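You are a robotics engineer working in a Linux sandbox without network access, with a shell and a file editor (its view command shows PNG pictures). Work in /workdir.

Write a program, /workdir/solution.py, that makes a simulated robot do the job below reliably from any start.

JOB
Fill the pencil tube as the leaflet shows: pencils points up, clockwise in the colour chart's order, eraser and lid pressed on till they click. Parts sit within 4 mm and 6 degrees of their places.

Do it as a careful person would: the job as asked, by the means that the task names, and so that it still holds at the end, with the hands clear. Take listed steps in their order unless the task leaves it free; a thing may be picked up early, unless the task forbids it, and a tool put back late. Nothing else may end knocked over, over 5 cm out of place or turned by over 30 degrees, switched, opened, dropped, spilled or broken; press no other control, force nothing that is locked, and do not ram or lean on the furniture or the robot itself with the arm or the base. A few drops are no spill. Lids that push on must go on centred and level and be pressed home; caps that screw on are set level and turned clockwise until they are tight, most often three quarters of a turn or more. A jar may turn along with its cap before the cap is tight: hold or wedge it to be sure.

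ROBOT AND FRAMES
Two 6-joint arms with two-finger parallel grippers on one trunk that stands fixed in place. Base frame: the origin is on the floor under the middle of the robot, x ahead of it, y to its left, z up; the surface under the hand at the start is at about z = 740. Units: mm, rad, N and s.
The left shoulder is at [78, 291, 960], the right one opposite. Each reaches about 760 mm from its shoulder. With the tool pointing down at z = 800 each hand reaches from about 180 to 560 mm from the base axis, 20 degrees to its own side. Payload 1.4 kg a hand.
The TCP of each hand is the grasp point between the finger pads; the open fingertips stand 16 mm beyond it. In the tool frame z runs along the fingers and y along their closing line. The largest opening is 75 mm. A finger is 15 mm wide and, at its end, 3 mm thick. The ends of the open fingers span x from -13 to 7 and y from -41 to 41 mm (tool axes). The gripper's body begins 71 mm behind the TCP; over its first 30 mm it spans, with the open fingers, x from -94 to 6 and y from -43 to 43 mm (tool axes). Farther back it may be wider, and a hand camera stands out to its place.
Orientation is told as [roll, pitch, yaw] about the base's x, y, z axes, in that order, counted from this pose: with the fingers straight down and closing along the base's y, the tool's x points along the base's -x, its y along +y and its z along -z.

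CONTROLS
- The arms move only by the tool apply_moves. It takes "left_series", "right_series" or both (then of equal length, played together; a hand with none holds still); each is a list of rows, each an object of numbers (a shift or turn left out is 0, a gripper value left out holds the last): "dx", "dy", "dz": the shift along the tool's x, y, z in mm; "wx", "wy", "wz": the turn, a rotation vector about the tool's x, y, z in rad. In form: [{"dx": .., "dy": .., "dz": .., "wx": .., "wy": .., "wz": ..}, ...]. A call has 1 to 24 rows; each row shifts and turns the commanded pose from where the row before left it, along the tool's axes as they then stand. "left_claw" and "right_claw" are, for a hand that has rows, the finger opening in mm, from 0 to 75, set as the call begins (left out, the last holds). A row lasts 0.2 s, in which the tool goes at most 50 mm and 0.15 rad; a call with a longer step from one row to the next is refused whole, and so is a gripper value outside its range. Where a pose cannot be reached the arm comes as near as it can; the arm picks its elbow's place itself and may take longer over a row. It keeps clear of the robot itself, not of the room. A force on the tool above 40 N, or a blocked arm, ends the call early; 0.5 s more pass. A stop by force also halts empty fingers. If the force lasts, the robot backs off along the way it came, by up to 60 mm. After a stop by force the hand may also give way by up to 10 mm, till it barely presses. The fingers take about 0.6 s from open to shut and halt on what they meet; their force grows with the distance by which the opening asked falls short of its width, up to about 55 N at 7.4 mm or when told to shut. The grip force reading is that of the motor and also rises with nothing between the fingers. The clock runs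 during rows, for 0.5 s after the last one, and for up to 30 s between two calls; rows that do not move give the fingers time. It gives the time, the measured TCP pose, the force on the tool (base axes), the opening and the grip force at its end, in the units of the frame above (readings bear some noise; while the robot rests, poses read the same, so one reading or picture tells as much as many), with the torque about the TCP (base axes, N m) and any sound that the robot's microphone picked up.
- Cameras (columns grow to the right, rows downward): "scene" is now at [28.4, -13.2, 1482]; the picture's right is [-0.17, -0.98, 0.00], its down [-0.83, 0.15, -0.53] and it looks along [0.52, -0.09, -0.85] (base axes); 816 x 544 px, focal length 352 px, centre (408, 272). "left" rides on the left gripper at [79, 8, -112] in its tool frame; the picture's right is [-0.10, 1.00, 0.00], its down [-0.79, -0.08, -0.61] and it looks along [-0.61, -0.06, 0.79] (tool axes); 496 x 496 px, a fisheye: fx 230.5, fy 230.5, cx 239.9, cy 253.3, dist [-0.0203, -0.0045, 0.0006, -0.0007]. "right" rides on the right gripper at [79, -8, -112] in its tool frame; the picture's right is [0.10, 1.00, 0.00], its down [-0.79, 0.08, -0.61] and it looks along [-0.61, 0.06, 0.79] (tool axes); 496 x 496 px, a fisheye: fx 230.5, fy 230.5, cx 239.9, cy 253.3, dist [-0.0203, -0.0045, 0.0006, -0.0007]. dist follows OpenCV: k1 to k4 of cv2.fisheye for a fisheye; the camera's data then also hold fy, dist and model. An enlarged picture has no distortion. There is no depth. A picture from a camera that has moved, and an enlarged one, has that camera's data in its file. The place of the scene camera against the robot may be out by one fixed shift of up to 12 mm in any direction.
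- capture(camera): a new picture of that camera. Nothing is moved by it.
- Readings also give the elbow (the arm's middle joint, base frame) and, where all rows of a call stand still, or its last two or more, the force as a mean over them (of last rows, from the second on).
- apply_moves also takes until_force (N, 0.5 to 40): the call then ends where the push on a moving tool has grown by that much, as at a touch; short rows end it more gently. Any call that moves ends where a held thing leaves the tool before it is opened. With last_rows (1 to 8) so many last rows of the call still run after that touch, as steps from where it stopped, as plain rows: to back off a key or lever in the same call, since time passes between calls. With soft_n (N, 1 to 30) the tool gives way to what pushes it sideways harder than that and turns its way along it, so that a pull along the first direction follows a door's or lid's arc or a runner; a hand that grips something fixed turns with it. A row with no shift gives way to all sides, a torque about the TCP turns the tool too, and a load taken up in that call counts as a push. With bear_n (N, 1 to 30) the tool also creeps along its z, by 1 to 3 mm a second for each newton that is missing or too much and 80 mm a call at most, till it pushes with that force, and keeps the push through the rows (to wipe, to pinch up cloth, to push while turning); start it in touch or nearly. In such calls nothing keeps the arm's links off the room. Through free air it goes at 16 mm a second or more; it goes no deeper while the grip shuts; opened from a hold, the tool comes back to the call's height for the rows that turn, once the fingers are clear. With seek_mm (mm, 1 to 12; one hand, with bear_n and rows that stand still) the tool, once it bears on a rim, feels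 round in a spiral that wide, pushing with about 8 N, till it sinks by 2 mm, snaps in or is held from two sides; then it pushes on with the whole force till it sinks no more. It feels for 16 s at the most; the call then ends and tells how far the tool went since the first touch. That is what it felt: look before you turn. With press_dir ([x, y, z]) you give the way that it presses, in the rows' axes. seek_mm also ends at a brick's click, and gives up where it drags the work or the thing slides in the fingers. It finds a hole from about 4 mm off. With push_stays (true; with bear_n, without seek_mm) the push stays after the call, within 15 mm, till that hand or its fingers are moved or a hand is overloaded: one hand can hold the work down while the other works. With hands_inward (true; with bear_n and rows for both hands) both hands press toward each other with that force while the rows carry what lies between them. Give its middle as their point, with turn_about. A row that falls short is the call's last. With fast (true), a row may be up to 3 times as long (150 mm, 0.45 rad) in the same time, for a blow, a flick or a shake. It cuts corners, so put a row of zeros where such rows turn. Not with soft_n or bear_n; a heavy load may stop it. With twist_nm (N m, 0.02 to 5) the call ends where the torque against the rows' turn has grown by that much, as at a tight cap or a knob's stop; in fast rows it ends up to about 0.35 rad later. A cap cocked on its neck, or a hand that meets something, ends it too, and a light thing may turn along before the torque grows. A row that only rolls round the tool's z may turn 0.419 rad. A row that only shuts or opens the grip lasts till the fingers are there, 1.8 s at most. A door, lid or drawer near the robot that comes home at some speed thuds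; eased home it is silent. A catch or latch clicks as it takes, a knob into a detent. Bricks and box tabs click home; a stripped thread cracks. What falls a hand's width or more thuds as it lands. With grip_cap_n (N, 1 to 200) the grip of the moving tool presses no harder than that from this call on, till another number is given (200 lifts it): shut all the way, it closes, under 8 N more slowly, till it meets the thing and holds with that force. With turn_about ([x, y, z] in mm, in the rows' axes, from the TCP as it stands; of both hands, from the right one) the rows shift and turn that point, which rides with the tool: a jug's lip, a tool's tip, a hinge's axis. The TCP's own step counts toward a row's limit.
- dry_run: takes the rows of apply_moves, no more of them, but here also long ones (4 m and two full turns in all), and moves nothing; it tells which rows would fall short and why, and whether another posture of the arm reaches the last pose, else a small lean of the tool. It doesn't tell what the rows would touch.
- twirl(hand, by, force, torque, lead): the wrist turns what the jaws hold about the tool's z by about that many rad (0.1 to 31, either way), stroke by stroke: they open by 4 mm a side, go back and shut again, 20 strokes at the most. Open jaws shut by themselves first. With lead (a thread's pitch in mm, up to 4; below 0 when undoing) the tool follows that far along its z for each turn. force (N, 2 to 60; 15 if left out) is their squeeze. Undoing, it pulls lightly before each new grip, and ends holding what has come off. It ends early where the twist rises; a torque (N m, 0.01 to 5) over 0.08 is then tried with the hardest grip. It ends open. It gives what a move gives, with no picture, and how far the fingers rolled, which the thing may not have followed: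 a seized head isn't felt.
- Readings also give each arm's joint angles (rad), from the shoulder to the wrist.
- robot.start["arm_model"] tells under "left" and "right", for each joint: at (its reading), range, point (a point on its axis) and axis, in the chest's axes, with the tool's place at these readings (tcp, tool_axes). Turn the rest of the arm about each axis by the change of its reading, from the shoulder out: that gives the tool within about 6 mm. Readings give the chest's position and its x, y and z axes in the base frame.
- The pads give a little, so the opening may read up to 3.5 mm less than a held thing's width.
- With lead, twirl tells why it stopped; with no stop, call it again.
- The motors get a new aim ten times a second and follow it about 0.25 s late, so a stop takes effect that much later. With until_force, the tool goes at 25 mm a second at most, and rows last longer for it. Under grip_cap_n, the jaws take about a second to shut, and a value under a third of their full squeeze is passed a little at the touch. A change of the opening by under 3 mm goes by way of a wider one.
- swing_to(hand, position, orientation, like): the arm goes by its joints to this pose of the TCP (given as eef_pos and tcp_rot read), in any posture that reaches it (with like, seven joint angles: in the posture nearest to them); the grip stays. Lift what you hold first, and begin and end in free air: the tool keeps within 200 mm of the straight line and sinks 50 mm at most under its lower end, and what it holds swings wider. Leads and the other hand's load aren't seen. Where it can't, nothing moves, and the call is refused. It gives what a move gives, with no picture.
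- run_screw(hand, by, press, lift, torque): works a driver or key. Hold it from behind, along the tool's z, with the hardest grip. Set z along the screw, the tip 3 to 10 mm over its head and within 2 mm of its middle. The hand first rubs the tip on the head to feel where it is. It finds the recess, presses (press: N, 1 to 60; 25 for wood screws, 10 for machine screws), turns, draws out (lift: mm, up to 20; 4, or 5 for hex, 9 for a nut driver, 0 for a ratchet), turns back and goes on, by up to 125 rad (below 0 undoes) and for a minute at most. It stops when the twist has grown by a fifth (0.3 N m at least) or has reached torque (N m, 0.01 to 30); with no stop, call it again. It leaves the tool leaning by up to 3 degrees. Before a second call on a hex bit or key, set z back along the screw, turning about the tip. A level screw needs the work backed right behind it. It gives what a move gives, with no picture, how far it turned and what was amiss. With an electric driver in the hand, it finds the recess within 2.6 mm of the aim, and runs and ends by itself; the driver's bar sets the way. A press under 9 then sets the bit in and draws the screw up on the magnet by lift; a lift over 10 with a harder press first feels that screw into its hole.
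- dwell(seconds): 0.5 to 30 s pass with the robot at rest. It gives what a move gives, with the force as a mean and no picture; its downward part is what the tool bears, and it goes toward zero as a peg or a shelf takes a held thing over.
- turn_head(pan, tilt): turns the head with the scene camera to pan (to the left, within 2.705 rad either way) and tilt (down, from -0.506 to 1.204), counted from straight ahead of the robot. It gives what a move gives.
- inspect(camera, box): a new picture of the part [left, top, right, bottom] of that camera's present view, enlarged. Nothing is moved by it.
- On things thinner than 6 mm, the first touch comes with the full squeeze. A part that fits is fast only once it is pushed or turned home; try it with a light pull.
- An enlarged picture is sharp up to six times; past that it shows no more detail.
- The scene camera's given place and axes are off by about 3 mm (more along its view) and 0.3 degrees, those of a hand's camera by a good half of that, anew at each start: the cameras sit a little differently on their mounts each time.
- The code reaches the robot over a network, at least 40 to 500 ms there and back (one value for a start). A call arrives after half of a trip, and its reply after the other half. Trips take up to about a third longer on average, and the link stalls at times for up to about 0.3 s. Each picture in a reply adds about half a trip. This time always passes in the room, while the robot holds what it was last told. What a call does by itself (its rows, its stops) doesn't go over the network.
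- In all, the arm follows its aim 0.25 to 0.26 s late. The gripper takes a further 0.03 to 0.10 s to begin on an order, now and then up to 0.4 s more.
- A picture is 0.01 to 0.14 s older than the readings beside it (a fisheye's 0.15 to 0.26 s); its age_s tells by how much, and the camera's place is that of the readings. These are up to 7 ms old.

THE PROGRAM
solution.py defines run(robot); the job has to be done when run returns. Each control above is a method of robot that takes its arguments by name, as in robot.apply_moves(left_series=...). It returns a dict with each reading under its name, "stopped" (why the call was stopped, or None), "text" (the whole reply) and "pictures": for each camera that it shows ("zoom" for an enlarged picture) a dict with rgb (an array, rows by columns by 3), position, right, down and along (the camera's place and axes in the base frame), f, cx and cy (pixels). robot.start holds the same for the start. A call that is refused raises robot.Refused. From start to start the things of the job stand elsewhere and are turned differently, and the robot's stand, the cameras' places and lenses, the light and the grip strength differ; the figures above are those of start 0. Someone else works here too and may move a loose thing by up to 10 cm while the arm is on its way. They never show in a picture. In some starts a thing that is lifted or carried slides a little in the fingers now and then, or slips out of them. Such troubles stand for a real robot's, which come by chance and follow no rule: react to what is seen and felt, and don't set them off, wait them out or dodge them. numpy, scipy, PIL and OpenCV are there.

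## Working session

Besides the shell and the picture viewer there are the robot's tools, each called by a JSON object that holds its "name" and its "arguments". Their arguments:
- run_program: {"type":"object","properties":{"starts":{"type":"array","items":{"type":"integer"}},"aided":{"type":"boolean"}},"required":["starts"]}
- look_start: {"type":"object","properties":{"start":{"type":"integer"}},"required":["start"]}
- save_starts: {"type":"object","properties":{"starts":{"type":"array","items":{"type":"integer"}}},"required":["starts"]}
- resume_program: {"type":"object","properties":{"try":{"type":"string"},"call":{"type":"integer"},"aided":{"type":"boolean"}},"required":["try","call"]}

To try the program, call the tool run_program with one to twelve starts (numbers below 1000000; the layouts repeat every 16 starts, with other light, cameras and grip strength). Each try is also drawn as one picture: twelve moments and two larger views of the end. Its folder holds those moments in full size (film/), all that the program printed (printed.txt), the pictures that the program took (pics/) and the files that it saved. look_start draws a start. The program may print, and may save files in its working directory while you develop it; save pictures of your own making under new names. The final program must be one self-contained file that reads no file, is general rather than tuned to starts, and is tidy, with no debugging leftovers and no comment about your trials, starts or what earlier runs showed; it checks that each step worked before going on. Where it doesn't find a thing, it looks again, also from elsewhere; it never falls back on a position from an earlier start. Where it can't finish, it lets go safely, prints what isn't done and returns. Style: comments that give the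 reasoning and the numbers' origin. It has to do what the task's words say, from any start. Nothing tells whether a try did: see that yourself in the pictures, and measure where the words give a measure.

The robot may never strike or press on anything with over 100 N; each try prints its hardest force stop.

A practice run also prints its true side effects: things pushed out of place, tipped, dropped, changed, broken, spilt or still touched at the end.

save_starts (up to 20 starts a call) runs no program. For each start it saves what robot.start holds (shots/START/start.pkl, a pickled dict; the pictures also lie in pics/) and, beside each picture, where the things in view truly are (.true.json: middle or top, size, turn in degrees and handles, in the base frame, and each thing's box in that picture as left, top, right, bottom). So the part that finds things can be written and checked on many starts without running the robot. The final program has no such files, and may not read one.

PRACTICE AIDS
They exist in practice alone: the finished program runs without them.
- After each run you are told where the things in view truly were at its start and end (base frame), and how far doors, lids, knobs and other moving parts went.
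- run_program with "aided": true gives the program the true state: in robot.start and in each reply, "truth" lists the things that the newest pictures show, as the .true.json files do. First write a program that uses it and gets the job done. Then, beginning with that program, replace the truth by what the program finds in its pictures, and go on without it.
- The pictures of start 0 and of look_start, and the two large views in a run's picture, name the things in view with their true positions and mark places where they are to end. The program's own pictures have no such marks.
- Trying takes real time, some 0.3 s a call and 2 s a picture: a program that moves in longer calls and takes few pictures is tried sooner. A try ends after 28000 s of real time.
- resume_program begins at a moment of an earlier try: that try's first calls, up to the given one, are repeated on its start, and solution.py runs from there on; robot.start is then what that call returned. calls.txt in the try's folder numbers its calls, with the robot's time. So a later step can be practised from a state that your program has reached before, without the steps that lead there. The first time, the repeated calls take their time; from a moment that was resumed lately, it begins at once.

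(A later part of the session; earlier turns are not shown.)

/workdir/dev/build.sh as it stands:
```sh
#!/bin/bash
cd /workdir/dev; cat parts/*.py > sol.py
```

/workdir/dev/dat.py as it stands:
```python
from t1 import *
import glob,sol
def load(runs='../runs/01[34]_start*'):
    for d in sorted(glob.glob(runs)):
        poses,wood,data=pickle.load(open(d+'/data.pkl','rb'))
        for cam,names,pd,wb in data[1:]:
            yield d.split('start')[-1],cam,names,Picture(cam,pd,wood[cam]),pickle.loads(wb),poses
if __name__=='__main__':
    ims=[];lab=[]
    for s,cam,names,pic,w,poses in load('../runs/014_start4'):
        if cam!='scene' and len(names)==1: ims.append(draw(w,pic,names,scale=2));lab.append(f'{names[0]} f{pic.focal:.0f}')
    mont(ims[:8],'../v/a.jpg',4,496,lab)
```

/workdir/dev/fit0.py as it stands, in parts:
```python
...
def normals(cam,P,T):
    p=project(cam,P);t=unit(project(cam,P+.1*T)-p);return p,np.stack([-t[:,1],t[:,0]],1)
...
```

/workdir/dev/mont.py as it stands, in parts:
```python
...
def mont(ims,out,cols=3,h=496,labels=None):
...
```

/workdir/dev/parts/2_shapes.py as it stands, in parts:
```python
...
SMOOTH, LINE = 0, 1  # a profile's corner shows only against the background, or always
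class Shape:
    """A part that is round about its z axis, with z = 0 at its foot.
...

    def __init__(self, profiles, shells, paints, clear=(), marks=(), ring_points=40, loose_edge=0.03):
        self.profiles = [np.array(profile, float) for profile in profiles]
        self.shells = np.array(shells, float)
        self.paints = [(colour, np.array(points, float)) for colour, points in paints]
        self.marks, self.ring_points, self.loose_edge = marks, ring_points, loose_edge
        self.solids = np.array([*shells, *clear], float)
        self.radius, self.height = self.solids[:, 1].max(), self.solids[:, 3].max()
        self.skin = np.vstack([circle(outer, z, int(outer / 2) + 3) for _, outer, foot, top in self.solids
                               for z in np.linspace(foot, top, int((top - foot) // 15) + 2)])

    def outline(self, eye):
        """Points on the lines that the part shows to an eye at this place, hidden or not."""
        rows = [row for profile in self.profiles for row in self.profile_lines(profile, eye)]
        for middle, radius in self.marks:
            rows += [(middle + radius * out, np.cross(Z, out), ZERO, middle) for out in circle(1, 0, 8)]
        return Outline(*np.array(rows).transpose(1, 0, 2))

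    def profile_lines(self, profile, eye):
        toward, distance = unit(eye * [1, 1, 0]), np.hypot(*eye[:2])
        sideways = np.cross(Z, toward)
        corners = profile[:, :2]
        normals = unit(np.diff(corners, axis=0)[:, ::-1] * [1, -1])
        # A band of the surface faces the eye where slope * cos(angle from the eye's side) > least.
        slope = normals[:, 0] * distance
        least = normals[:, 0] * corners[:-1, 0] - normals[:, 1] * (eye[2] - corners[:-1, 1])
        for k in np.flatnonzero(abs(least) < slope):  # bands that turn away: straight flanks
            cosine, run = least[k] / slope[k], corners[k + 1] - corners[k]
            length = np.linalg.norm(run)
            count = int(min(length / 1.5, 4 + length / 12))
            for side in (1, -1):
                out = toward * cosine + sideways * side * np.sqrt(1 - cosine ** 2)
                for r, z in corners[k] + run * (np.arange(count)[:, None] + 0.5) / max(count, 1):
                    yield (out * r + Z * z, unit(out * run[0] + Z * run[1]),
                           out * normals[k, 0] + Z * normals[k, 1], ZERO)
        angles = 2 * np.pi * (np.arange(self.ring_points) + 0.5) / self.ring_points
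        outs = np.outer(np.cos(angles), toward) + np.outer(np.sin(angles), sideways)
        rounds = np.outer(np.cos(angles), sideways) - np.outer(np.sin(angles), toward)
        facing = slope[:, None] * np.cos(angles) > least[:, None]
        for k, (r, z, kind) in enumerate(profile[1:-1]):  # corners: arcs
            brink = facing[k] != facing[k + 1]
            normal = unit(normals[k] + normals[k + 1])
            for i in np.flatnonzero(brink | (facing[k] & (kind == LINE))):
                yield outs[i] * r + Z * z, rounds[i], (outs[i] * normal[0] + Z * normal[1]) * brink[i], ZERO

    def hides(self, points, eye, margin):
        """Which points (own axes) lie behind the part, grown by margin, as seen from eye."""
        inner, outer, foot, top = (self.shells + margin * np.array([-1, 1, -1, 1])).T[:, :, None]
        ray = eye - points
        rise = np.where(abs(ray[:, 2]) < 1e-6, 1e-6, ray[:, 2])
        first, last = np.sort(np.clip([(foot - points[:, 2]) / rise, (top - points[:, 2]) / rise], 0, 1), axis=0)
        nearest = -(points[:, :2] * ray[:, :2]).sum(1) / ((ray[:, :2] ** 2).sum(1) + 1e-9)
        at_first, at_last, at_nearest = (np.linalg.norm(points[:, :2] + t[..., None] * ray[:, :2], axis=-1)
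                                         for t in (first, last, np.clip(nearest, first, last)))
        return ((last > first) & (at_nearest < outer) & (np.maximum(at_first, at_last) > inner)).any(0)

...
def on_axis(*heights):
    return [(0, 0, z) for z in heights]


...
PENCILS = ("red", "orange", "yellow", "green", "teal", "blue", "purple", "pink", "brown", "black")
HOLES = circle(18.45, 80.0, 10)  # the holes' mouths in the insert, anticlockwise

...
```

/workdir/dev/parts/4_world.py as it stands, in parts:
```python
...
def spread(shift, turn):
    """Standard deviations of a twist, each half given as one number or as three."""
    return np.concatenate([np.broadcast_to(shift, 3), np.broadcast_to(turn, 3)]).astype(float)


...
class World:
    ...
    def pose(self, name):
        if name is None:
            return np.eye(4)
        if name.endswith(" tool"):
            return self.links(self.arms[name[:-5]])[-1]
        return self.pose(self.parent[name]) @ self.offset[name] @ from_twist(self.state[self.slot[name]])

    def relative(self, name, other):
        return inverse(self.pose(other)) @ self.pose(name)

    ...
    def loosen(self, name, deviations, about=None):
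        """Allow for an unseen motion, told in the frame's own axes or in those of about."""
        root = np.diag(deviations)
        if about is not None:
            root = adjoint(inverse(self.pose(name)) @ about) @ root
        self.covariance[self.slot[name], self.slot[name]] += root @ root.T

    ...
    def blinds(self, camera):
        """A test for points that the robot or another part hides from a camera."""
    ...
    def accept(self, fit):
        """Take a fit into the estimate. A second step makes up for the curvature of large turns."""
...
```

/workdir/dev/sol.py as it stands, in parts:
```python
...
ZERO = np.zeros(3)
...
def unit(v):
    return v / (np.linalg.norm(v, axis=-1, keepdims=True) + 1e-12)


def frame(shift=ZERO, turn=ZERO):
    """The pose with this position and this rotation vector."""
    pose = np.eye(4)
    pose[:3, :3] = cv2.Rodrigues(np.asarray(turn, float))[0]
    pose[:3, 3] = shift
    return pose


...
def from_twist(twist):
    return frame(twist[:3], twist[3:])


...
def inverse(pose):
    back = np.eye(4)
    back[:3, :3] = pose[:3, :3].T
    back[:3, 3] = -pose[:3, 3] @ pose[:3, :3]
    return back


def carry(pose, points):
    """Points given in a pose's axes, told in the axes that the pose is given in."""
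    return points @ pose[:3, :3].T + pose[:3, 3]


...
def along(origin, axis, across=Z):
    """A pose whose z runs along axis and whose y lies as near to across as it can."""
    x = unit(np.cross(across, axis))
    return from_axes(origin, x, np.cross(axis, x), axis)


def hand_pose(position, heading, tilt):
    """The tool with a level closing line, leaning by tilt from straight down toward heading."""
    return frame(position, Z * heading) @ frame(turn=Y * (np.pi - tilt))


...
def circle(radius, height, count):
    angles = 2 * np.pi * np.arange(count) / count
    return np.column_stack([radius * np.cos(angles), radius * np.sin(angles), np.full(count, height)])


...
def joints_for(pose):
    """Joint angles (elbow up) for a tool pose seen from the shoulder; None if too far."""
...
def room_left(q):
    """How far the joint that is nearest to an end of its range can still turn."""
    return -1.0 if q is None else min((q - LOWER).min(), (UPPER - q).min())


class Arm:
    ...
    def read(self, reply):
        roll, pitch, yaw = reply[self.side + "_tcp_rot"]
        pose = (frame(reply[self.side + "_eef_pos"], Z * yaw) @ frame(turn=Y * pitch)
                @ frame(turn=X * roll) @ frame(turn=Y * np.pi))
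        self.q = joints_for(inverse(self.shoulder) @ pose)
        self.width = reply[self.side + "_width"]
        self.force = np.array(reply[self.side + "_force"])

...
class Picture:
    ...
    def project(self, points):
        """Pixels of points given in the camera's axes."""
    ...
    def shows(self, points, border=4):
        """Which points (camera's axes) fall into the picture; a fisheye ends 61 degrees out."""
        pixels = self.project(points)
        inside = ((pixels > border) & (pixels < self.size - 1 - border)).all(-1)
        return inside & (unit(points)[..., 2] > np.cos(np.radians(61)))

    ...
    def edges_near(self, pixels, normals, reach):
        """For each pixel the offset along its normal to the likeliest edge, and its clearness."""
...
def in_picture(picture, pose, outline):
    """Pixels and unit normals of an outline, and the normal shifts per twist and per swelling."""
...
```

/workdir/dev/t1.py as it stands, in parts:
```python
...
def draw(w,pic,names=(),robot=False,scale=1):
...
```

View /workdir/v/a.jpg

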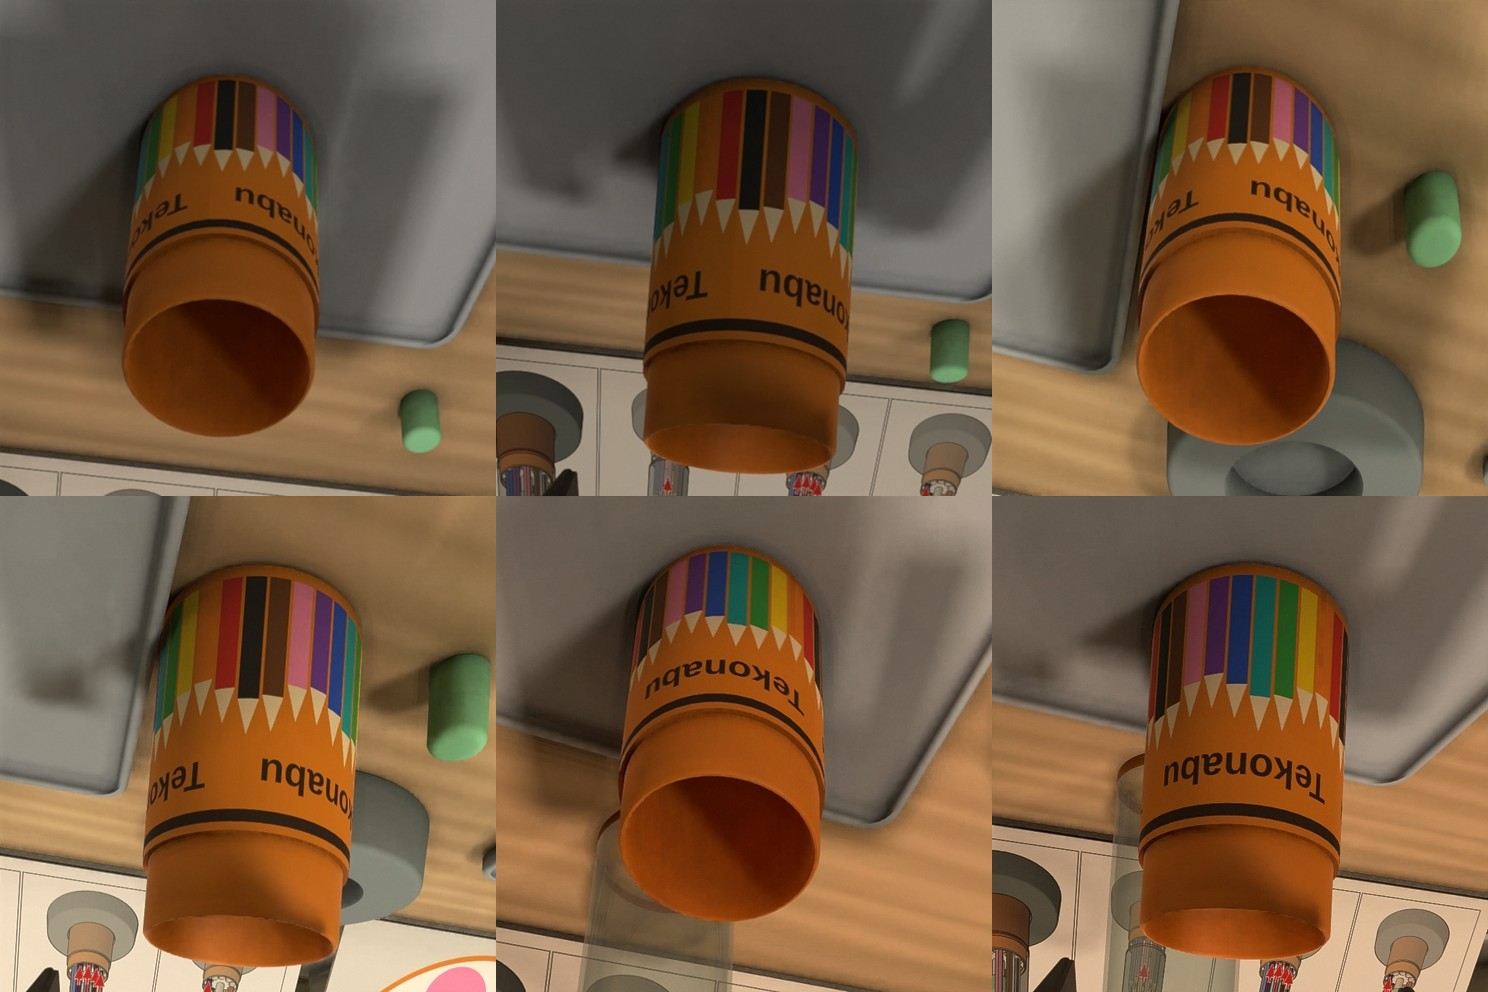

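```bash
cd /workdir/dev; cat > bundle.py <<'E'
from dat import *
import sys,sol
S,L=SMOOTH,LINE
def tube(R,b0,b1,sh,nk,inn,p0):
    return Shape([[(0,0,S),(R,0,S),(R,b0,L),(R,b1,L),(R,sh,S),(nk,sh,S),(nk,88,S),(inn,88,L),(inn,2,S)]],[(inn,R,0,sh),(inn,nk,sh,88),(0,inn,0,2)],SHAPES['tube'].paints)
def holder(R,f,m,b,fl,f0):
    c=.293*f
    return Shape([[(0,0,S),(R-f0,0,S),(R,f0,S),(R,30-f,S),(R-c,30-c,S),(R-f,30,S),(m,30,L),(b,27,S),(b,fl,L),(0,fl,S)]],[(m,R,0,27),(m,R-f,27,30)],SHAPES['holder'].paints)
def insert(R,face,pr,pz,pin,hr,ch):
    return Shape([[(0,0,S),(R,0,S),(R,face,L),(pr,face,S),(pr,pz,S),(pin,pz,S),(pin,111,S),(pin-1,112,S),(0,112,S)]],[(0,R,0,face),(0,pr,face,pz),(0,pin,pz,112)],SHAPES['insert'].paints,marks=[(h,ch) for h in circle(hr,face,10)])
def eraser(R,f,f0):
    c=.293*f
    return Shape([[(0,0,S),(R-f0,0,S),(R,f0,S),(R,24-f,S),(R-c,24-c,S),(R-f,24,S),(0,24,S)]],[(0,R,0,22),(0,7,22,24)],SHAPES['eraser'].paints,ring_points=20)
def lid(R,z0,z1,z2,inn,Rb):
    return Shape([[(27.3,z0,S),(Rb,z0,S),(Rb,z1,L),(Rb,z1+.5,S)],[(R,z2-1,S),(R,z2,L),(R,122,S),(inn,122,L),(inn,120,S)]],[(27.3,Rb,z0,z1),(inn,R,z2,122)],SHAPES['lid'].paints,clear=[(27.3,29.3,5.5,114)])
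M=dict(tube=(tube,[28.5,62.5,66,69,26.9,25.8,3],[.1,3,3,3,1,1,1]),holder=(holder,[57.5,2,30.7,29.8,9,1],[1,1,1,1,2,1]),insert=(insert,[24.7,80,6,104,2.6,18.45,5.5],[.3,2,1,2,1,1,1]),
 eraser=(eraser,[8.4,2,1],[.5,1,1]),lid=(lid,[29.3,.5,5.5,114,25.3,29.3],[.5,1,2,2,1,.5]))
def run(n,data,make,th,sg,its=5):
    th=np.array(th,float);th0=th.copy();sg=np.array(sg,float)
    for it in range(its):
        SHAPES[n]=sh=make(*th);N=np.diag(1/sg**2);b=(th0-th)/sg**2;qs=[];out=[]
        for s,cam,names,pic,w0,poses in data:
            w=pickle.loads(pickle.dumps(w0));w.loosen(n,spread(1.5,.01));fit=w.fit(pic,n)
            if fit is None: continue
            w.accept(fit);qs.append(fit.quality);out.append((w,pic))
            if fit.quality<.4: continue
            T=w.relative(n,cam);eye=inverse(T)[:3,3];o=sh.outline(eye);hid=w.blinds(cam)
            keep=pic.shows(carry(T,o.points))&~hid(carry(w.pose(n),o.points),n)&~sh.hides(o.points,eye,-.5)
            px,nm,shf,sw=in_picture(pic,T,o);pm=np.linalg.norm(shf[:,:3],axis=1).mean();J=[]
            for k in range(len(th)):
                for d in(1e-4,-1e-4):
                    o2=make(*(th+d*np.eye(len(th))[k])).outline(eye)
                    if len(o2.points)==len(o.points): break
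                J.append(((pic.project(carry(T,o2.points))-px)*nm).sum(1)/d)
            off,cl=pic.edges_near(px,nm,2+.6*pm);tol=.6+(.35 if it<2 else .12)*pm
            W=keep*cl/(1+(off/tol)**2)**2/tol**2;A=np.column_stack([shf,*J]);H=A.T*W@A;g=A.T*W@off
            H[:6,:6]+=np.linalg.inv(fit.prior);Hi=np.linalg.inv(H[:6,:6])
            N+=H[6:,6:]-H[6:,:6]@Hi@H[:6,6:];b+=g[6:]-H[6:,:6]@Hi@g[:6]
        th+=np.linalg.solve(N,b);print(n,th,np.sqrt(np.diag(np.linalg.inv(N))),np.round(qs,2))
    return out
if __name__=='__main__':
    D=list(load());ims=[]
    for n in sys.argv[1:]:
        out=run(n,[d for d in D if d[1]!='scene' and d[2]==[n]],*M[n])
        ims+=[draw(w,pic,[n],scale=2) for w,pic in out[:6//len(sys.argv[1:])]]
    mont(ims,'../v/a.jpg',3,600)
E
python3 bundle.py tube holder insert
```

```text
tube [28.579 62.599 65.717 68.632 26.948 25.805  3.   ] [0.046 0.092 0.09  0.364 0.06  0.07  1.   ] [0.72 0.74 0.74 0.82 0.75 0.81 0.68 0.8  0.85 0.83 0.75]
tube [28.626 62.566 65.64  68.385 26.976 25.793  3.   ] [0.047 0.086 0.086 0.329 0.06  0.07  1.   ] [0.82 0.85 0.8  0.79 0.76 0.89 0.62 0.82 0.85 0.83 0.82]
tube [28.664 62.585 65.656 67.95  27.017 25.727  3.   ] [0.033 0.055 0.055 0.251 0.042 0.05  1.   ] [0.81 0.85 0.79 0.81 0.76 0.86 0.64 0.82 0.85 0.83 0.86]
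tube [28.705 62.581 65.655 67.781 27.064 25.698  3.   ] [0.033 0.055 0.055 0.174 0.042 0.048 1.   ] [0.79 0.85 0.79 0.84 0.82 0.86 0.68 0.81 0.87 0.82 0.89]
tube [28.745 62.588 65.663 67.71  27.104 25.691  3.   ] [0.033 0.055 0.055 0.168 0.041 0.047 1.   ] [0.77 0.86 0.79 0.85 0.83 0.82 0.68 0.79 0.85 0.83 0.89]
holder [57.464  3.062 30.75  29.874  9.465  0.381] [0.238 0.465 0.158 0.298 0.35  0.35 ] [0.62 0.74 0.65 0.75 0.59]
holder [57.415  3.595 30.678 29.858  9.563 -0.12 ] [0.236 0.426 0.156 0.288 0.3   0.321] [0.71 0.81 0.79 0.78 0.82]
holder [57.36   3.91  30.65  29.886  9.51  -0.441] [0.218 0.344 0.127 0.231 0.229 0.16 ] [0.75 0.89 0.84 0.8  0.8 ]
holder [57.314  3.96  30.678 29.946  9.432 -0.693] [0.215 0.321 0.124 0.232 0.226 0.151] [0.76 0.89 0.82 0.83 0.81]
holder [57.309  3.932 30.722 30.     9.37  -0.859] [0.212 0.304 0.123 0.232 0.225 0.146] [0.77 0.88 0.82 0.83 0.83]
insert [ 24.744  79.875   6.05  103.995   2.573  18.59    5.544] [0.058 0.082 0.047 0.107 0.05  0.062 0.034] [0.81 0.89 0.84 0.88 0.86 0.86 0.86 0.88]
insert [ 24.778  79.834   6.06  104.006   2.571  18.64    5.558] [0.058 0.081 0.047 0.106 0.05  0.061 0.034] [0.81 0.88 0.85 0.87 0.86 0.87 0.86 0.88]
insert [ 24.81   79.811   6.067 104.018   2.581  18.652   5.55 ] [0.04  0.05  0.028 0.066 0.03  0.04  0.021] [0.81 0.88 0.85 0.87 0.85 0.87 0.86 0.88]
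insert [ 24.819  79.803   6.068 104.028   2.584  18.658   5.547] [0.039 0.05  0.028 0.066 0.03  0.04  0.02 ] [0.81 0.88 0.85 0.87 0.86 0.87 0.86 0.88]
insert [ 24.822  79.801   6.069 104.03    2.587  18.661   5.547] [0.039 0.049 0.028 0.066 0.03  0.04  0.02 ] [0.81 0.87 0.85 0.86 0.86 0.88 0.85 0.88]
```

View /workdir/v/a.jpg

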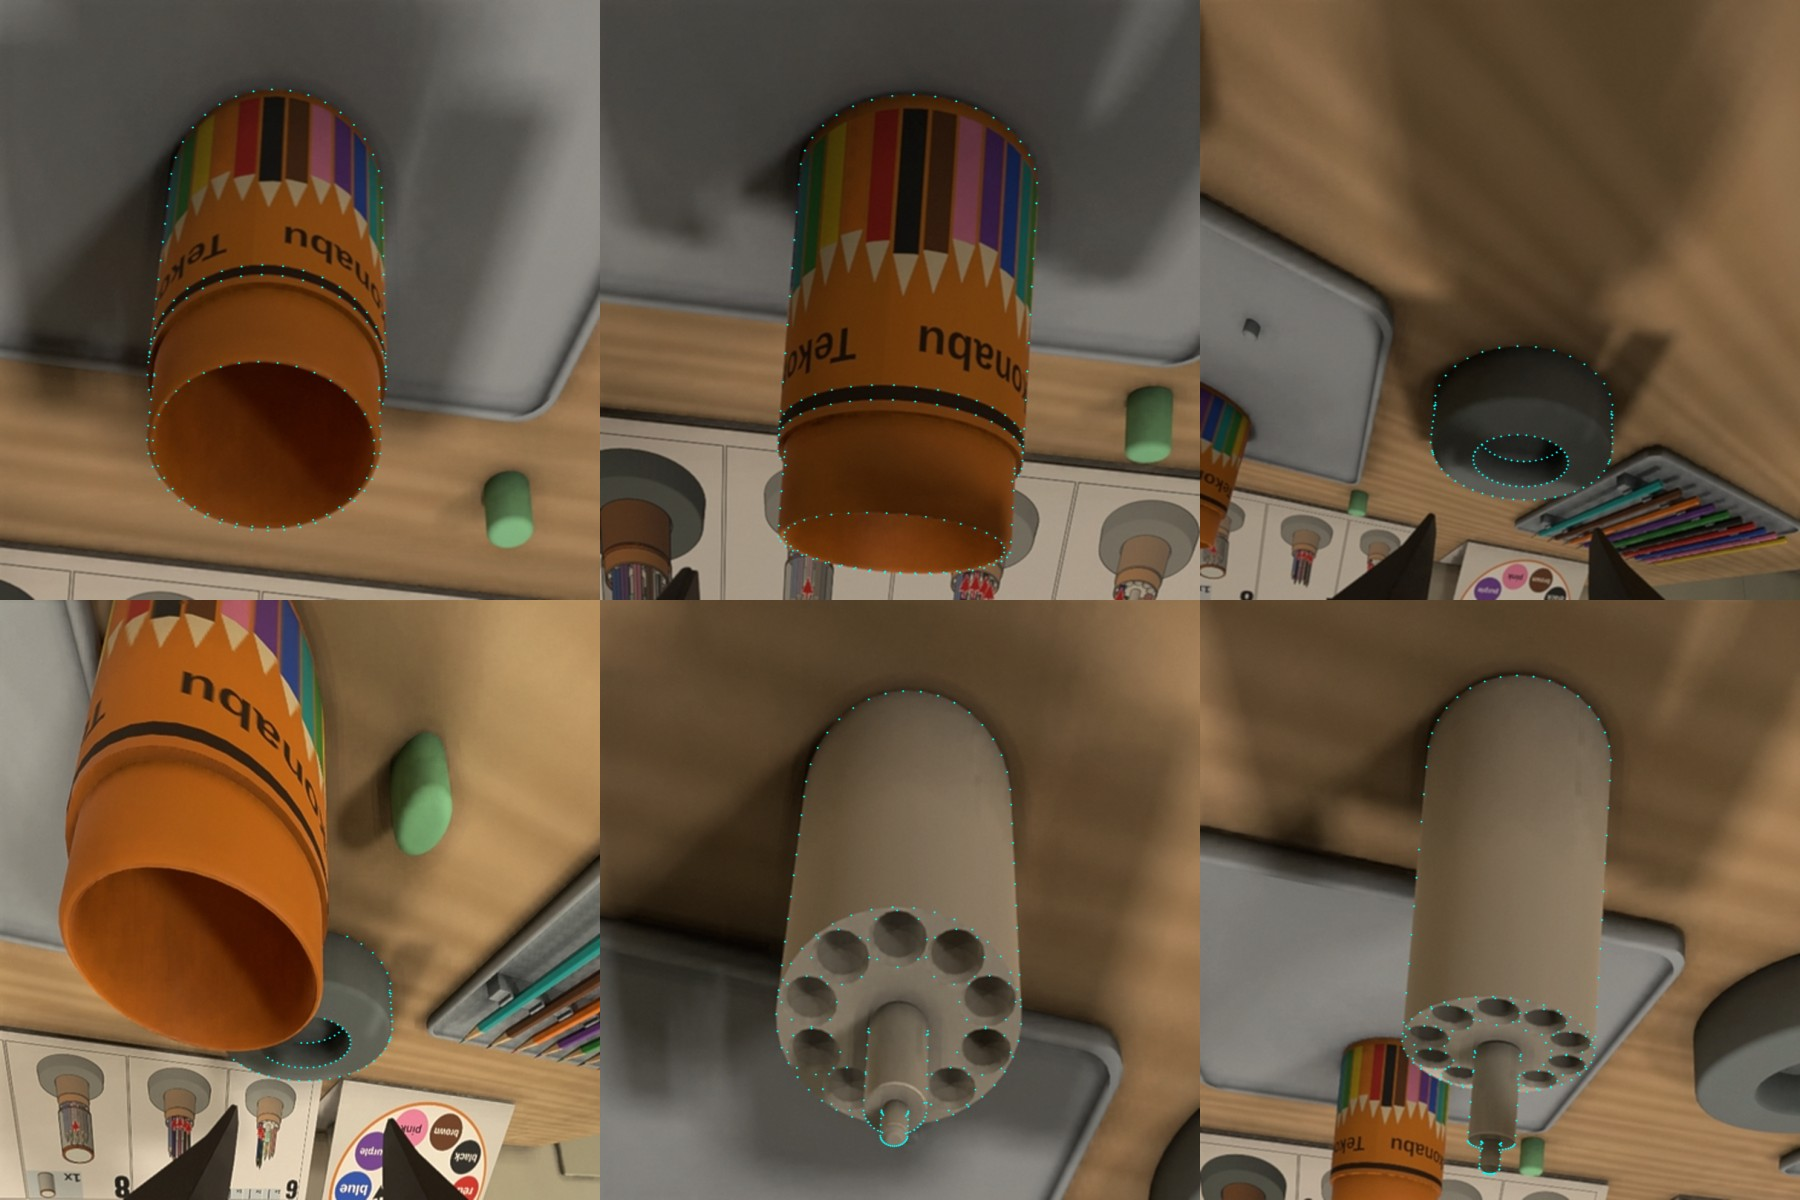

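```bash
cd /workdir/dev; python3 bundle.py eraser lid
```

```text
eraser [8.451 2.219 0.904] [0.067 0.442 0.318] [0.88 0.86 0.85 0.83 0.97]
eraser [8.494 2.345 0.876] [0.067 0.44  0.314] [0.88 0.9  0.91 0.94 0.97]
eraser [8.525 2.441 0.842] [0.041 0.243 0.182] [0.91 0.9  0.92 0.89 0.97]
eraser [8.536 2.471 0.81 ] [0.041 0.243 0.182] [0.88 0.9  0.92 0.89 0.92]
eraser [8.543 2.476 0.787] [0.041 0.243 0.182] [0.88 0.9  0.92 0.89 0.92]
lid [ 29.268   0.403   5.278 113.941  25.366  29.168] [0.108 0.415 0.402 0.13  0.108 0.119] [0.87 0.97 0.97 0.98 0.97 0.97]
lid [ 29.265   0.394   5.255 113.924  25.377  29.143] [0.108 0.412 0.4   0.13  0.108 0.116] [0.87 0.99 0.97 0.99 0.98 0.98]
lid [ 29.267   0.426   5.293 113.919  25.383  29.152] [0.094 0.374 0.36  0.08  0.089 0.097] [0.87 0.98 0.97 0.99 0.98 0.99]
lid [ 29.267   0.434   5.302 113.919  25.383  29.154] [0.094 0.374 0.36  0.08  0.089 0.097] [0.87 0.98 0.97 0.99 0.98 0.99]
lid [ 29.267   0.437   5.304 113.919  25.383  29.155] [0.094 0.374 0.36  0.08  0.089 0.097] [0.87 0.98 0.97 0.99 0.98 0.99]
```

View /workdir/v/a.jpg

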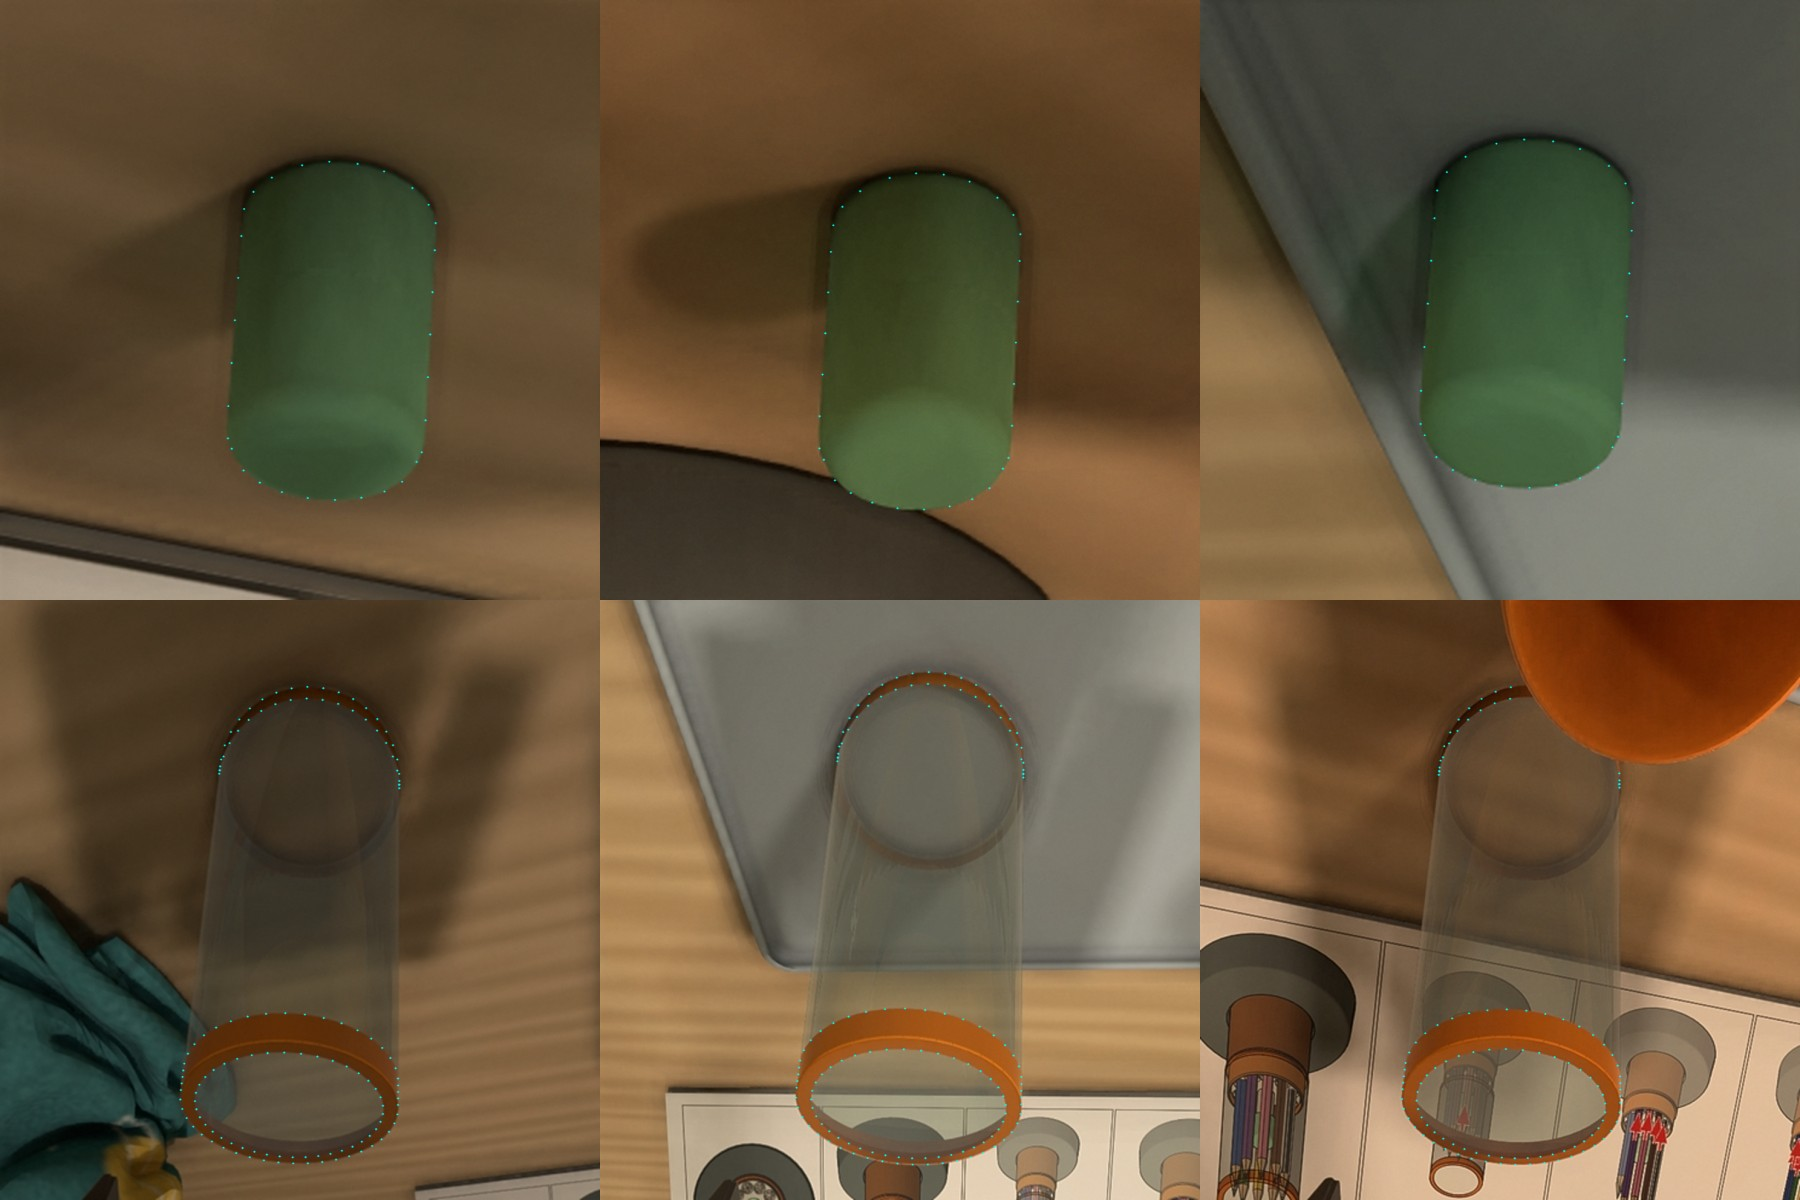

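```bash
cd /workdir/dev; cat > pp.py <<'E'
from dat import *
ims=[]
for s,cam,names,pic,w,poses in load():
    if names[0] in PENCILS and s in('4','6'): ims.append(draw(w,pic,names,scale=2))
mont([ims[i] for i in (0,1,2,3,4,8)],'../v/a.jpg',3,600)
E
python3 pp.py
```

```text
(no output)
```

View /workdir/v/a.jpg

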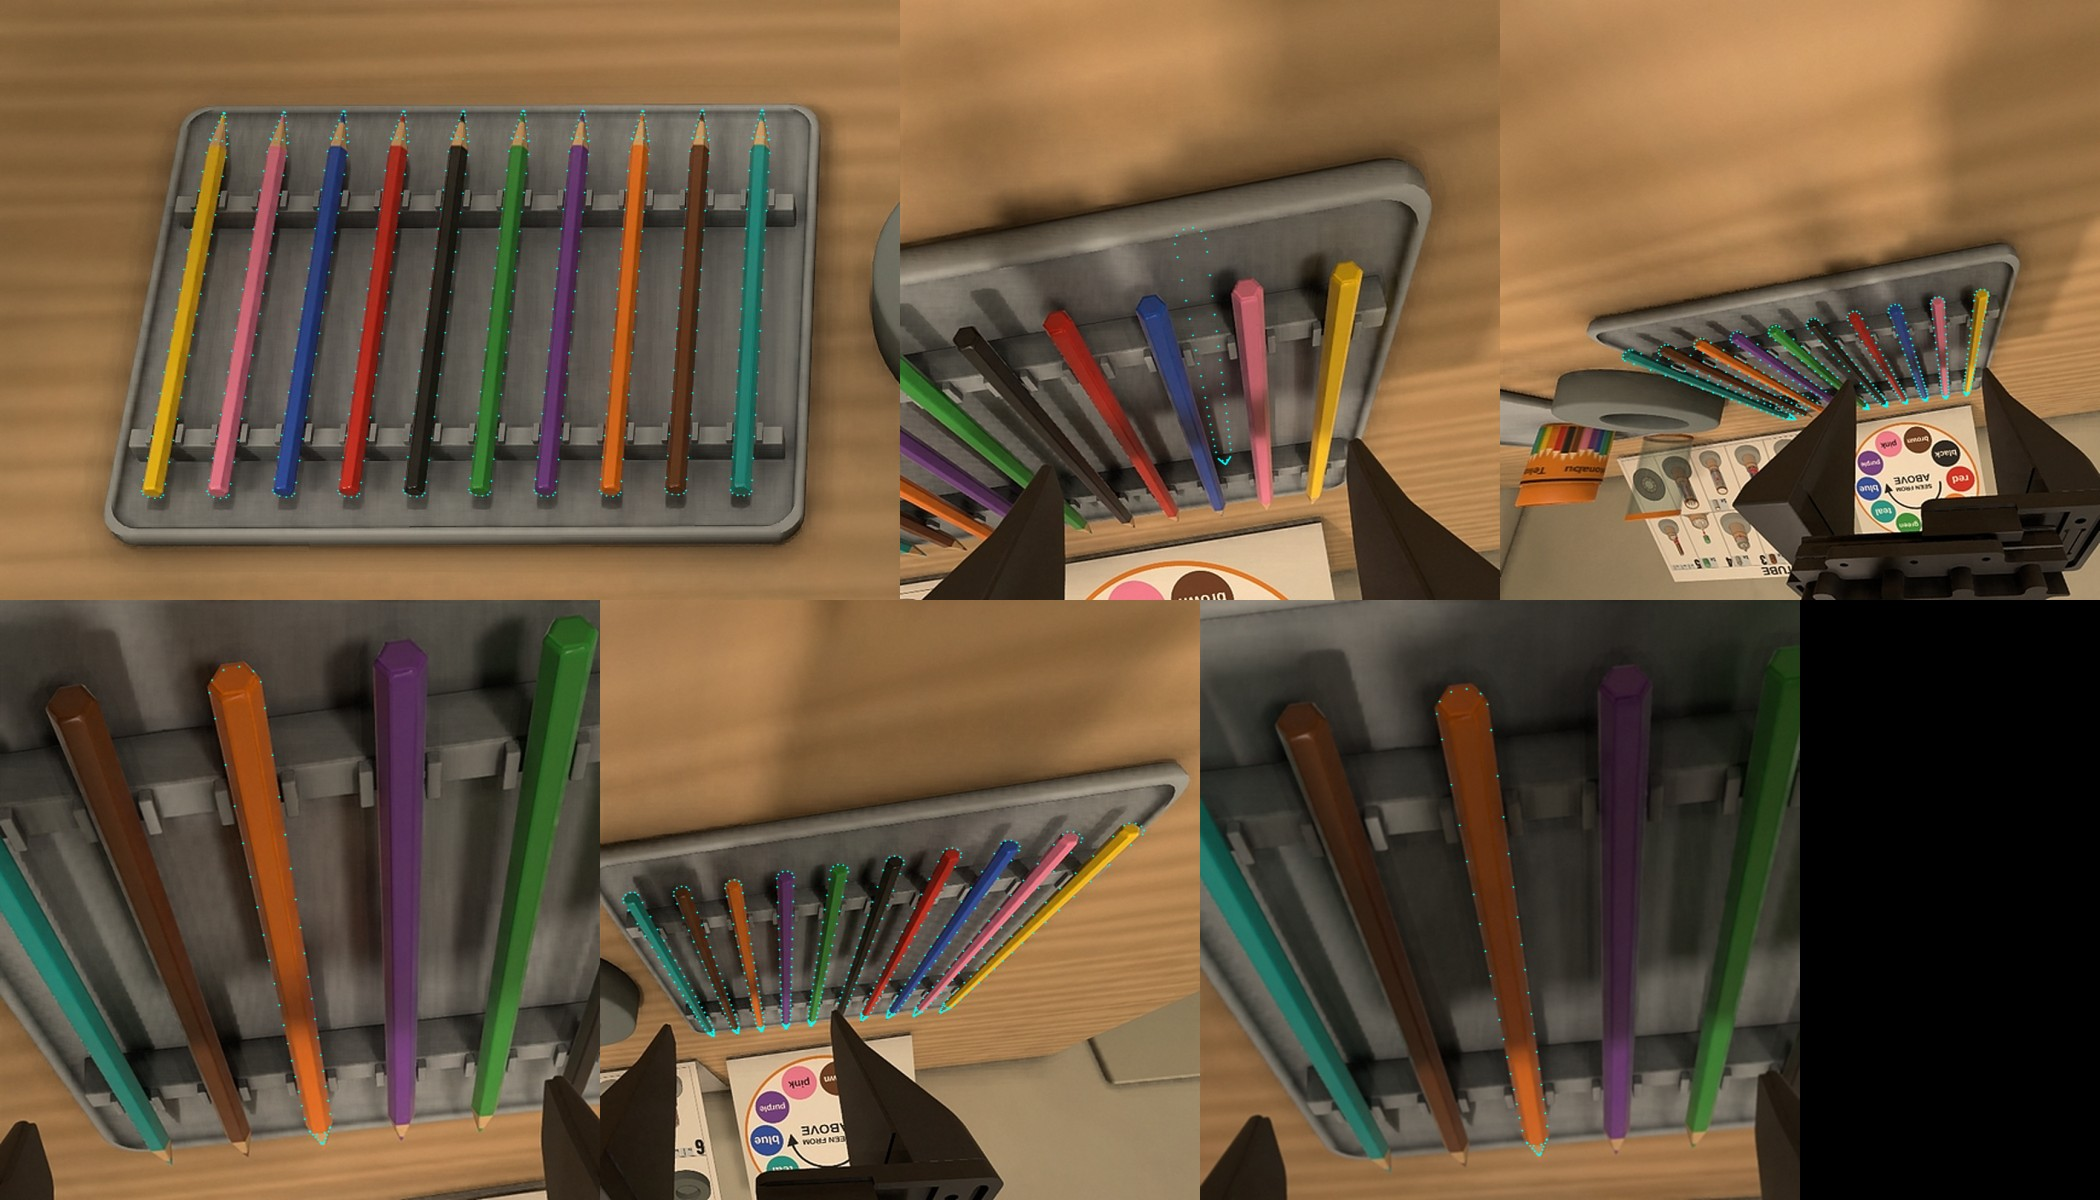

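```bash
cd /workdir/dev; python3 - <<'E'
import re
p='parts/2_shapes.py';s=open(p).read()
i=s.index('HOLES = circle');
s=s[:i]+'''HOLES = circle(18.6, 79.8, 10)  # the holes' mouths in the insert, anticlockwise

SHAPES = {
    "holder": Shape([[(0, 0, SMOOTH), (57.5, 0, SMOOTH), (57.5, 26.1, SMOOTH), (56.3, 28.9, SMOOTH),
                      (53.5, 30, SMOOTH), (30.7, 30, LINE), (29.9, 27, SMOOTH), (29.9, 9.4, LINE),
                      (0, 9.4, SMOOTH)]],
                    [(30.7, 57.5, 0, 27), (30.7, 55, 27, 30)], [("stone", circle(44, 30, 12))]),
    "tube": Shape([[(0, 0, SMOOTH), (28.6, 0, SMOOTH), (28.6, 62.6, LINE), (28.6, 65.6, LINE),
                    (28.6, 68, SMOOTH), (27.0, 68, SMOOTH), (27.0, 88, SMOOTH), (25.6, 88, LINE),
                    (25.6, 2, SMOOTH)]],
                  [(25.6, 28.6, 0, 68), (25.6, 27.0, 68, 88), (0, 25.6, 0, 2)],
                  [("card", circle(26.6, 80, 12))]),
    "insert": Shape([[(0, 0, SMOOTH), (24.8, 0, SMOOTH), (24.8, 79.8, LINE), (6.05, 79.8, SMOOTH),
                      (6.05, 104, SMOOTH), (2.6, 104, SMOOTH), (2.6, 111, SMOOTH), (1.6, 112, SMOOTH),
                      (0, 112, SMOOTH)]],
                    [(0, 24.8, 0, 79.8), (0, 6.05, 79.8, 104), (0, 2.6, 104, 112)],
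                    [("ivory", on_axis(10, 20, 30, 40, 85, 92, 99))],
                    marks=[(hole, 5.55) for hole in HOLES]),
    "eraser": Shape([[(0, 0, SMOOTH), (7.7, 0, SMOOTH), (8.5, 0.8, SMOOTH), (8.5, 21.5, SMOOTH),
                      (7.8, 23.3, SMOOTH), (6.0, 24, SMOOTH), (0, 24, SMOOTH)]],
                    [(0, 8.5, 0, 22), (0, 7, 22, 24)], [("rubber", on_axis(2, 7, 12, 17, 22))]),
    "lid": Shape([[(27.3, 0.4, SMOOTH), (29.2, 0.4, SMOOTH), (29.2, 5.3, LINE), (29.2, 6, SMOOTH)],
                  [(29.3, 113, SMOOTH), (29.3, 114, LINE), (29.3, 122, SMOOTH), (25.4, 122, LINE),
                   (25.4, 120, SMOOTH)]],
                 [(27.3, 29.2, 0.4, 5.3), (25.4, 29.3, 114, 122)], [("card", circle(27.3, 120, 12))],
                 clear=[(27.3, 29.3, 5.3, 114)]),
}
# A pencil is six-sided, 7 mm over the flats and 8 over the corners, so its flanks are loose.
SHAPES.update({
    name: Shape([[(0, 0, SMOOTH), (3.0, 0, SMOOTH), (3.8, 0.8, SMOOTH), (3.8, 157, LINE),
                  (0.4, 175, SMOOTH), (0, 175, SMOOTH)]],
                [(0, 3.8, 0, 157), (0, 0.5, 157, 175)],
                [(name, on_axis(*np.linspace(4, 152, 12))), ("cedar", on_axis(162, 166))],
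                loose_edge=0.25) for name in PENCILS})

'''
s=s.replace("marks=(), ring_points=40, loose_edge","marks=(), loose_edge").replace("self.marks, self.ring_points, self.loose_edge = marks, ring_points, loose_edge","self.marks, self.loose_edge = marks, loose_edge")
old=s[s.index("        angles = 2 * np.pi * (np.arange(self.ring_points)"):s.index("    def hides(")]
new='''        for k, (r, z, kind) in enumerate(profile[1:-1]):  # corners: arcs, with more points on wide ones
            count = 2 * int(4 * np.sqrt(r))
            angles = 2 * np.pi * (np.arange(count) + 0.5) / count
            before, after = slope[k:k + 2, None] * np.cos(angles) > least[k:k + 2, None]
            brink, normal = before != after, unit(normals[k] + normals[k + 1])
            outs = np.outer(np.cos(angles), toward) + np.outer(np.sin(angles), sideways)
            rounds = np.outer(np.cos(angles), sideways) - np.outer(np.sin(angles), toward)
            for i in np.flatnonzero(brink | (before & (kind == LINE))):
                yield outs[i] * r + Z * z, rounds[i], (outs[i] * normal[0] + Z * normal[1]) * brink[i], ZERO

'''
s=s.replace(old,new)
open(p,'w').write(s)
E
./build.sh; cat > bp.py <<'E'
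from bundle import *
def pen(n):
    return lambda R,c,cone,Rc,ln:Shape([[(0,0,S),(R-c,0,S),(R,c,S),(R,cone,L),(Rc,cone+.01,S),(.4,ln,S),(0,ln,S)]],[(0,R,0,157),(0,.5,157,175)],SHAPES[n].paints,loose_edge=.25)
D=list(load())
for n in('red','blue','green','pink'):
    run(n,[d for d in D if len(d[2])>1 and (d[1]=='scene' or d[0]=='4')],pen(n),[3.8,.8,157,3.5,175],[.3,.4,3,.3,2],3)
E
python3 bp.py
cat > ho2.py <<'E'
from sol import *
from scipy.optimize import minimize
np.set_printoptions(precision=3,suppress=True,linewidth=200)
SL,SR=inverse(frame([60,300,960])),inverse(frame([60,-300,960]))
# pencil frame: z along, y level across; lying: along(o,axis,cross(Z,axis))
P0=along(ZERO,X,Y)
def G(t): return inverse(P0)@hand_pose(X*50,0,t)
def K(g,roll): return frame(turn=Z*roll)@hand_pose(Z*150,0,g)
def rooms(P,roll):
    o=[]
    for t in(.55,.8):
        for b in(0,45): o.append(joints_for(SL@P@G(t)@frame(-Z*b)))
    for g in(.75,1.25):
        for b in(0,55): o.append(joints_for(SR@P@K(g,roll)@frame(-Z*b)))
    return o
def f(v,roll):
    P=from_twist(v*[300,300,300,1,1,1]+[300,0,1000,0,0,0]);ends=carry(P,np.array([ZERO,175*Z]))
    pen=np.maximum(0,abs(ends-[350,0,1030])-[130,170,80]).sum()/100
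    r=np.array([room_left(q) for q in rooms(P,roll)])
    return -r.min()-.05*r.mean()+pen
if __name__=='__main__':
  rg=np.random.default_rng(0)
  for roll in np.radians([0,60,-60,120,-120,180]):
    c=[np.r_[rg.normal(size=3)*.2,rg.normal(size=3)*1.2] for _ in range(1200)];c.sort(key=lambda v:f(v,roll))
    res=sorted((minimize(f,v,args=(roll,),method='Nelder-Mead',options=dict(maxfev=700,initial_simplex=v+np.vstack([np.zeros(6),.25*np.eye(6)]))) for v in c[:3]),key=lambda r:r.fun)[0]
    P=from_twist(res.x*[300,300,300,1,1,1]+[300,0,1000,0,0,0]);q=rooms(P,roll);print(np.degrees(roll).round(),round(res.fun,3),P[:3,3],P[:3,2],P[:3,1],'\n',q[0],q[4])
E
python3 ho2.py
```

```text
red [  3.693   0.896 156.767   3.514 175.207] [0.041 0.331 0.571 0.127 0.696] [0.89 0.92 0.92 0.95 0.93 0.9  0.87 0.87]
red [  3.671   0.908 156.62    3.518 175.264] [0.041 0.327 0.565 0.123 0.697] [0.87 0.93 0.95 0.93 0.89 0.92 0.87 0.89]
red [  3.663   0.944 156.593   3.521 175.324] [0.027 0.297 0.537 0.087 0.651] [0.88 0.92 0.95 0.94 0.91 0.96 0.85 0.89]
blue [  3.722   0.823 156.81    3.5   174.955] [0.04  0.328 0.567 0.132 0.742] [0.89 0.86 0.88 0.91 0.86 0.87 0.84 0.89]
blue [  3.701   0.858 156.736   3.501 174.92 ] [0.04  0.325 0.564 0.128 0.743] [0.85 0.88 0.86 0.89 0.88 0.88 0.84 0.87]
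blue [  3.69    0.861 156.722   3.516 174.835] [0.027 0.296 0.535 0.092 0.677] [0.85 0.88 0.84 0.9  0.87 0.88 0.85 0.85]
green [  3.737   0.885 156.868   3.518 174.997] [0.042 0.33  0.576 0.132 0.734] [0.87 0.82 0.88 0.91 0.85 0.79 0.82 0.89]
green [  3.724   0.906 156.808   3.505 174.9  ] [0.043 0.328 0.571 0.13  0.736] [0.89 0.86 0.88 0.97 0.85 0.82 0.83 0.87]
green [  3.714   0.937 156.853   3.526 174.872] [0.029 0.305 0.55  0.094 0.671] [0.89 0.83 0.88 0.97 0.85 0.8  0.85 0.87]
pink [  3.699   0.9   156.965   3.427 174.948] [0.042 0.332 0.569 0.135 0.678] [0.87 0.91 0.93 0.81 0.75 0.85 0.85 0.9 ]
pink [  3.667   0.936 156.857   3.42  174.89 ] [0.041 0.327 0.566 0.134 0.672] [0.88 0.91 0.96 0.84 0.75 0.85 0.84 0.89]
pink [  3.664   1.006 156.809   3.421 174.897] [0.029 0.298 0.538 0.101 0.625] [0.93 0.86 0.94 0.85 0.74 0.82 0.8  0.85]
0.0 -0.776 [438.921  -5.433 961.941] [ 0.235 -0.933  0.272] [0.575 0.359 0.736] 
 [-0.89   0.329  1.957 -0.295 -0.322  0.783] [ 0.03   0.312  1.715  0.562 -0.752  1.085]
60.0 -0.916 [ 460.008  -16.553 1001.55 ] [ 0.113 -0.782  0.614] [0.887 0.357 0.292] 
 [-0.619  0.261  1.82  -0.165  0.447  0.465] [ 0.122  0.101  1.633  0.508 -0.56   0.767]
-60.0 -0.552 [381.      0.327 983.196] [ 0.201 -0.973 -0.111] [ 0.1   -0.092  0.991] 
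 [-1.124  0.439  2.223 -0.914 -0.778  1.499] [-0.024  0.346  1.931  0.669 -0.999  1.276]
120.0 -0.58 [ 271.997   10.078 1009.807] [ 0.371 -0.733  0.569] [ 0.9    0.134 -0.415] 
 [-0.626 -0.082  2.134  0.023  0.881 -0.048] [ 0.205 -0.275  2.025  0.516 -0.858  0.569]
-120.0 -0.197 [ 220.333   78.563 1036.006] [ 0.109 -0.877 -0.467] [-0.13  -0.479  0.868] 
 [-1.58  -0.082  2.791 -0.9   -1.121  1.865] [ 0.349  0.178  2.445  0.543 -1.341  1.848]
180.0 -0.115 [ 220.003   66.197 1021.55 ] [ 0.7   -0.511  0.499] [ 0.599  0.039 -0.8  ] 
 [-0.391 -0.244  2.621 -0.75   1.145 -0.876] [ 0.397  0.166  1.74   0.431 -1.37   0.184]
```

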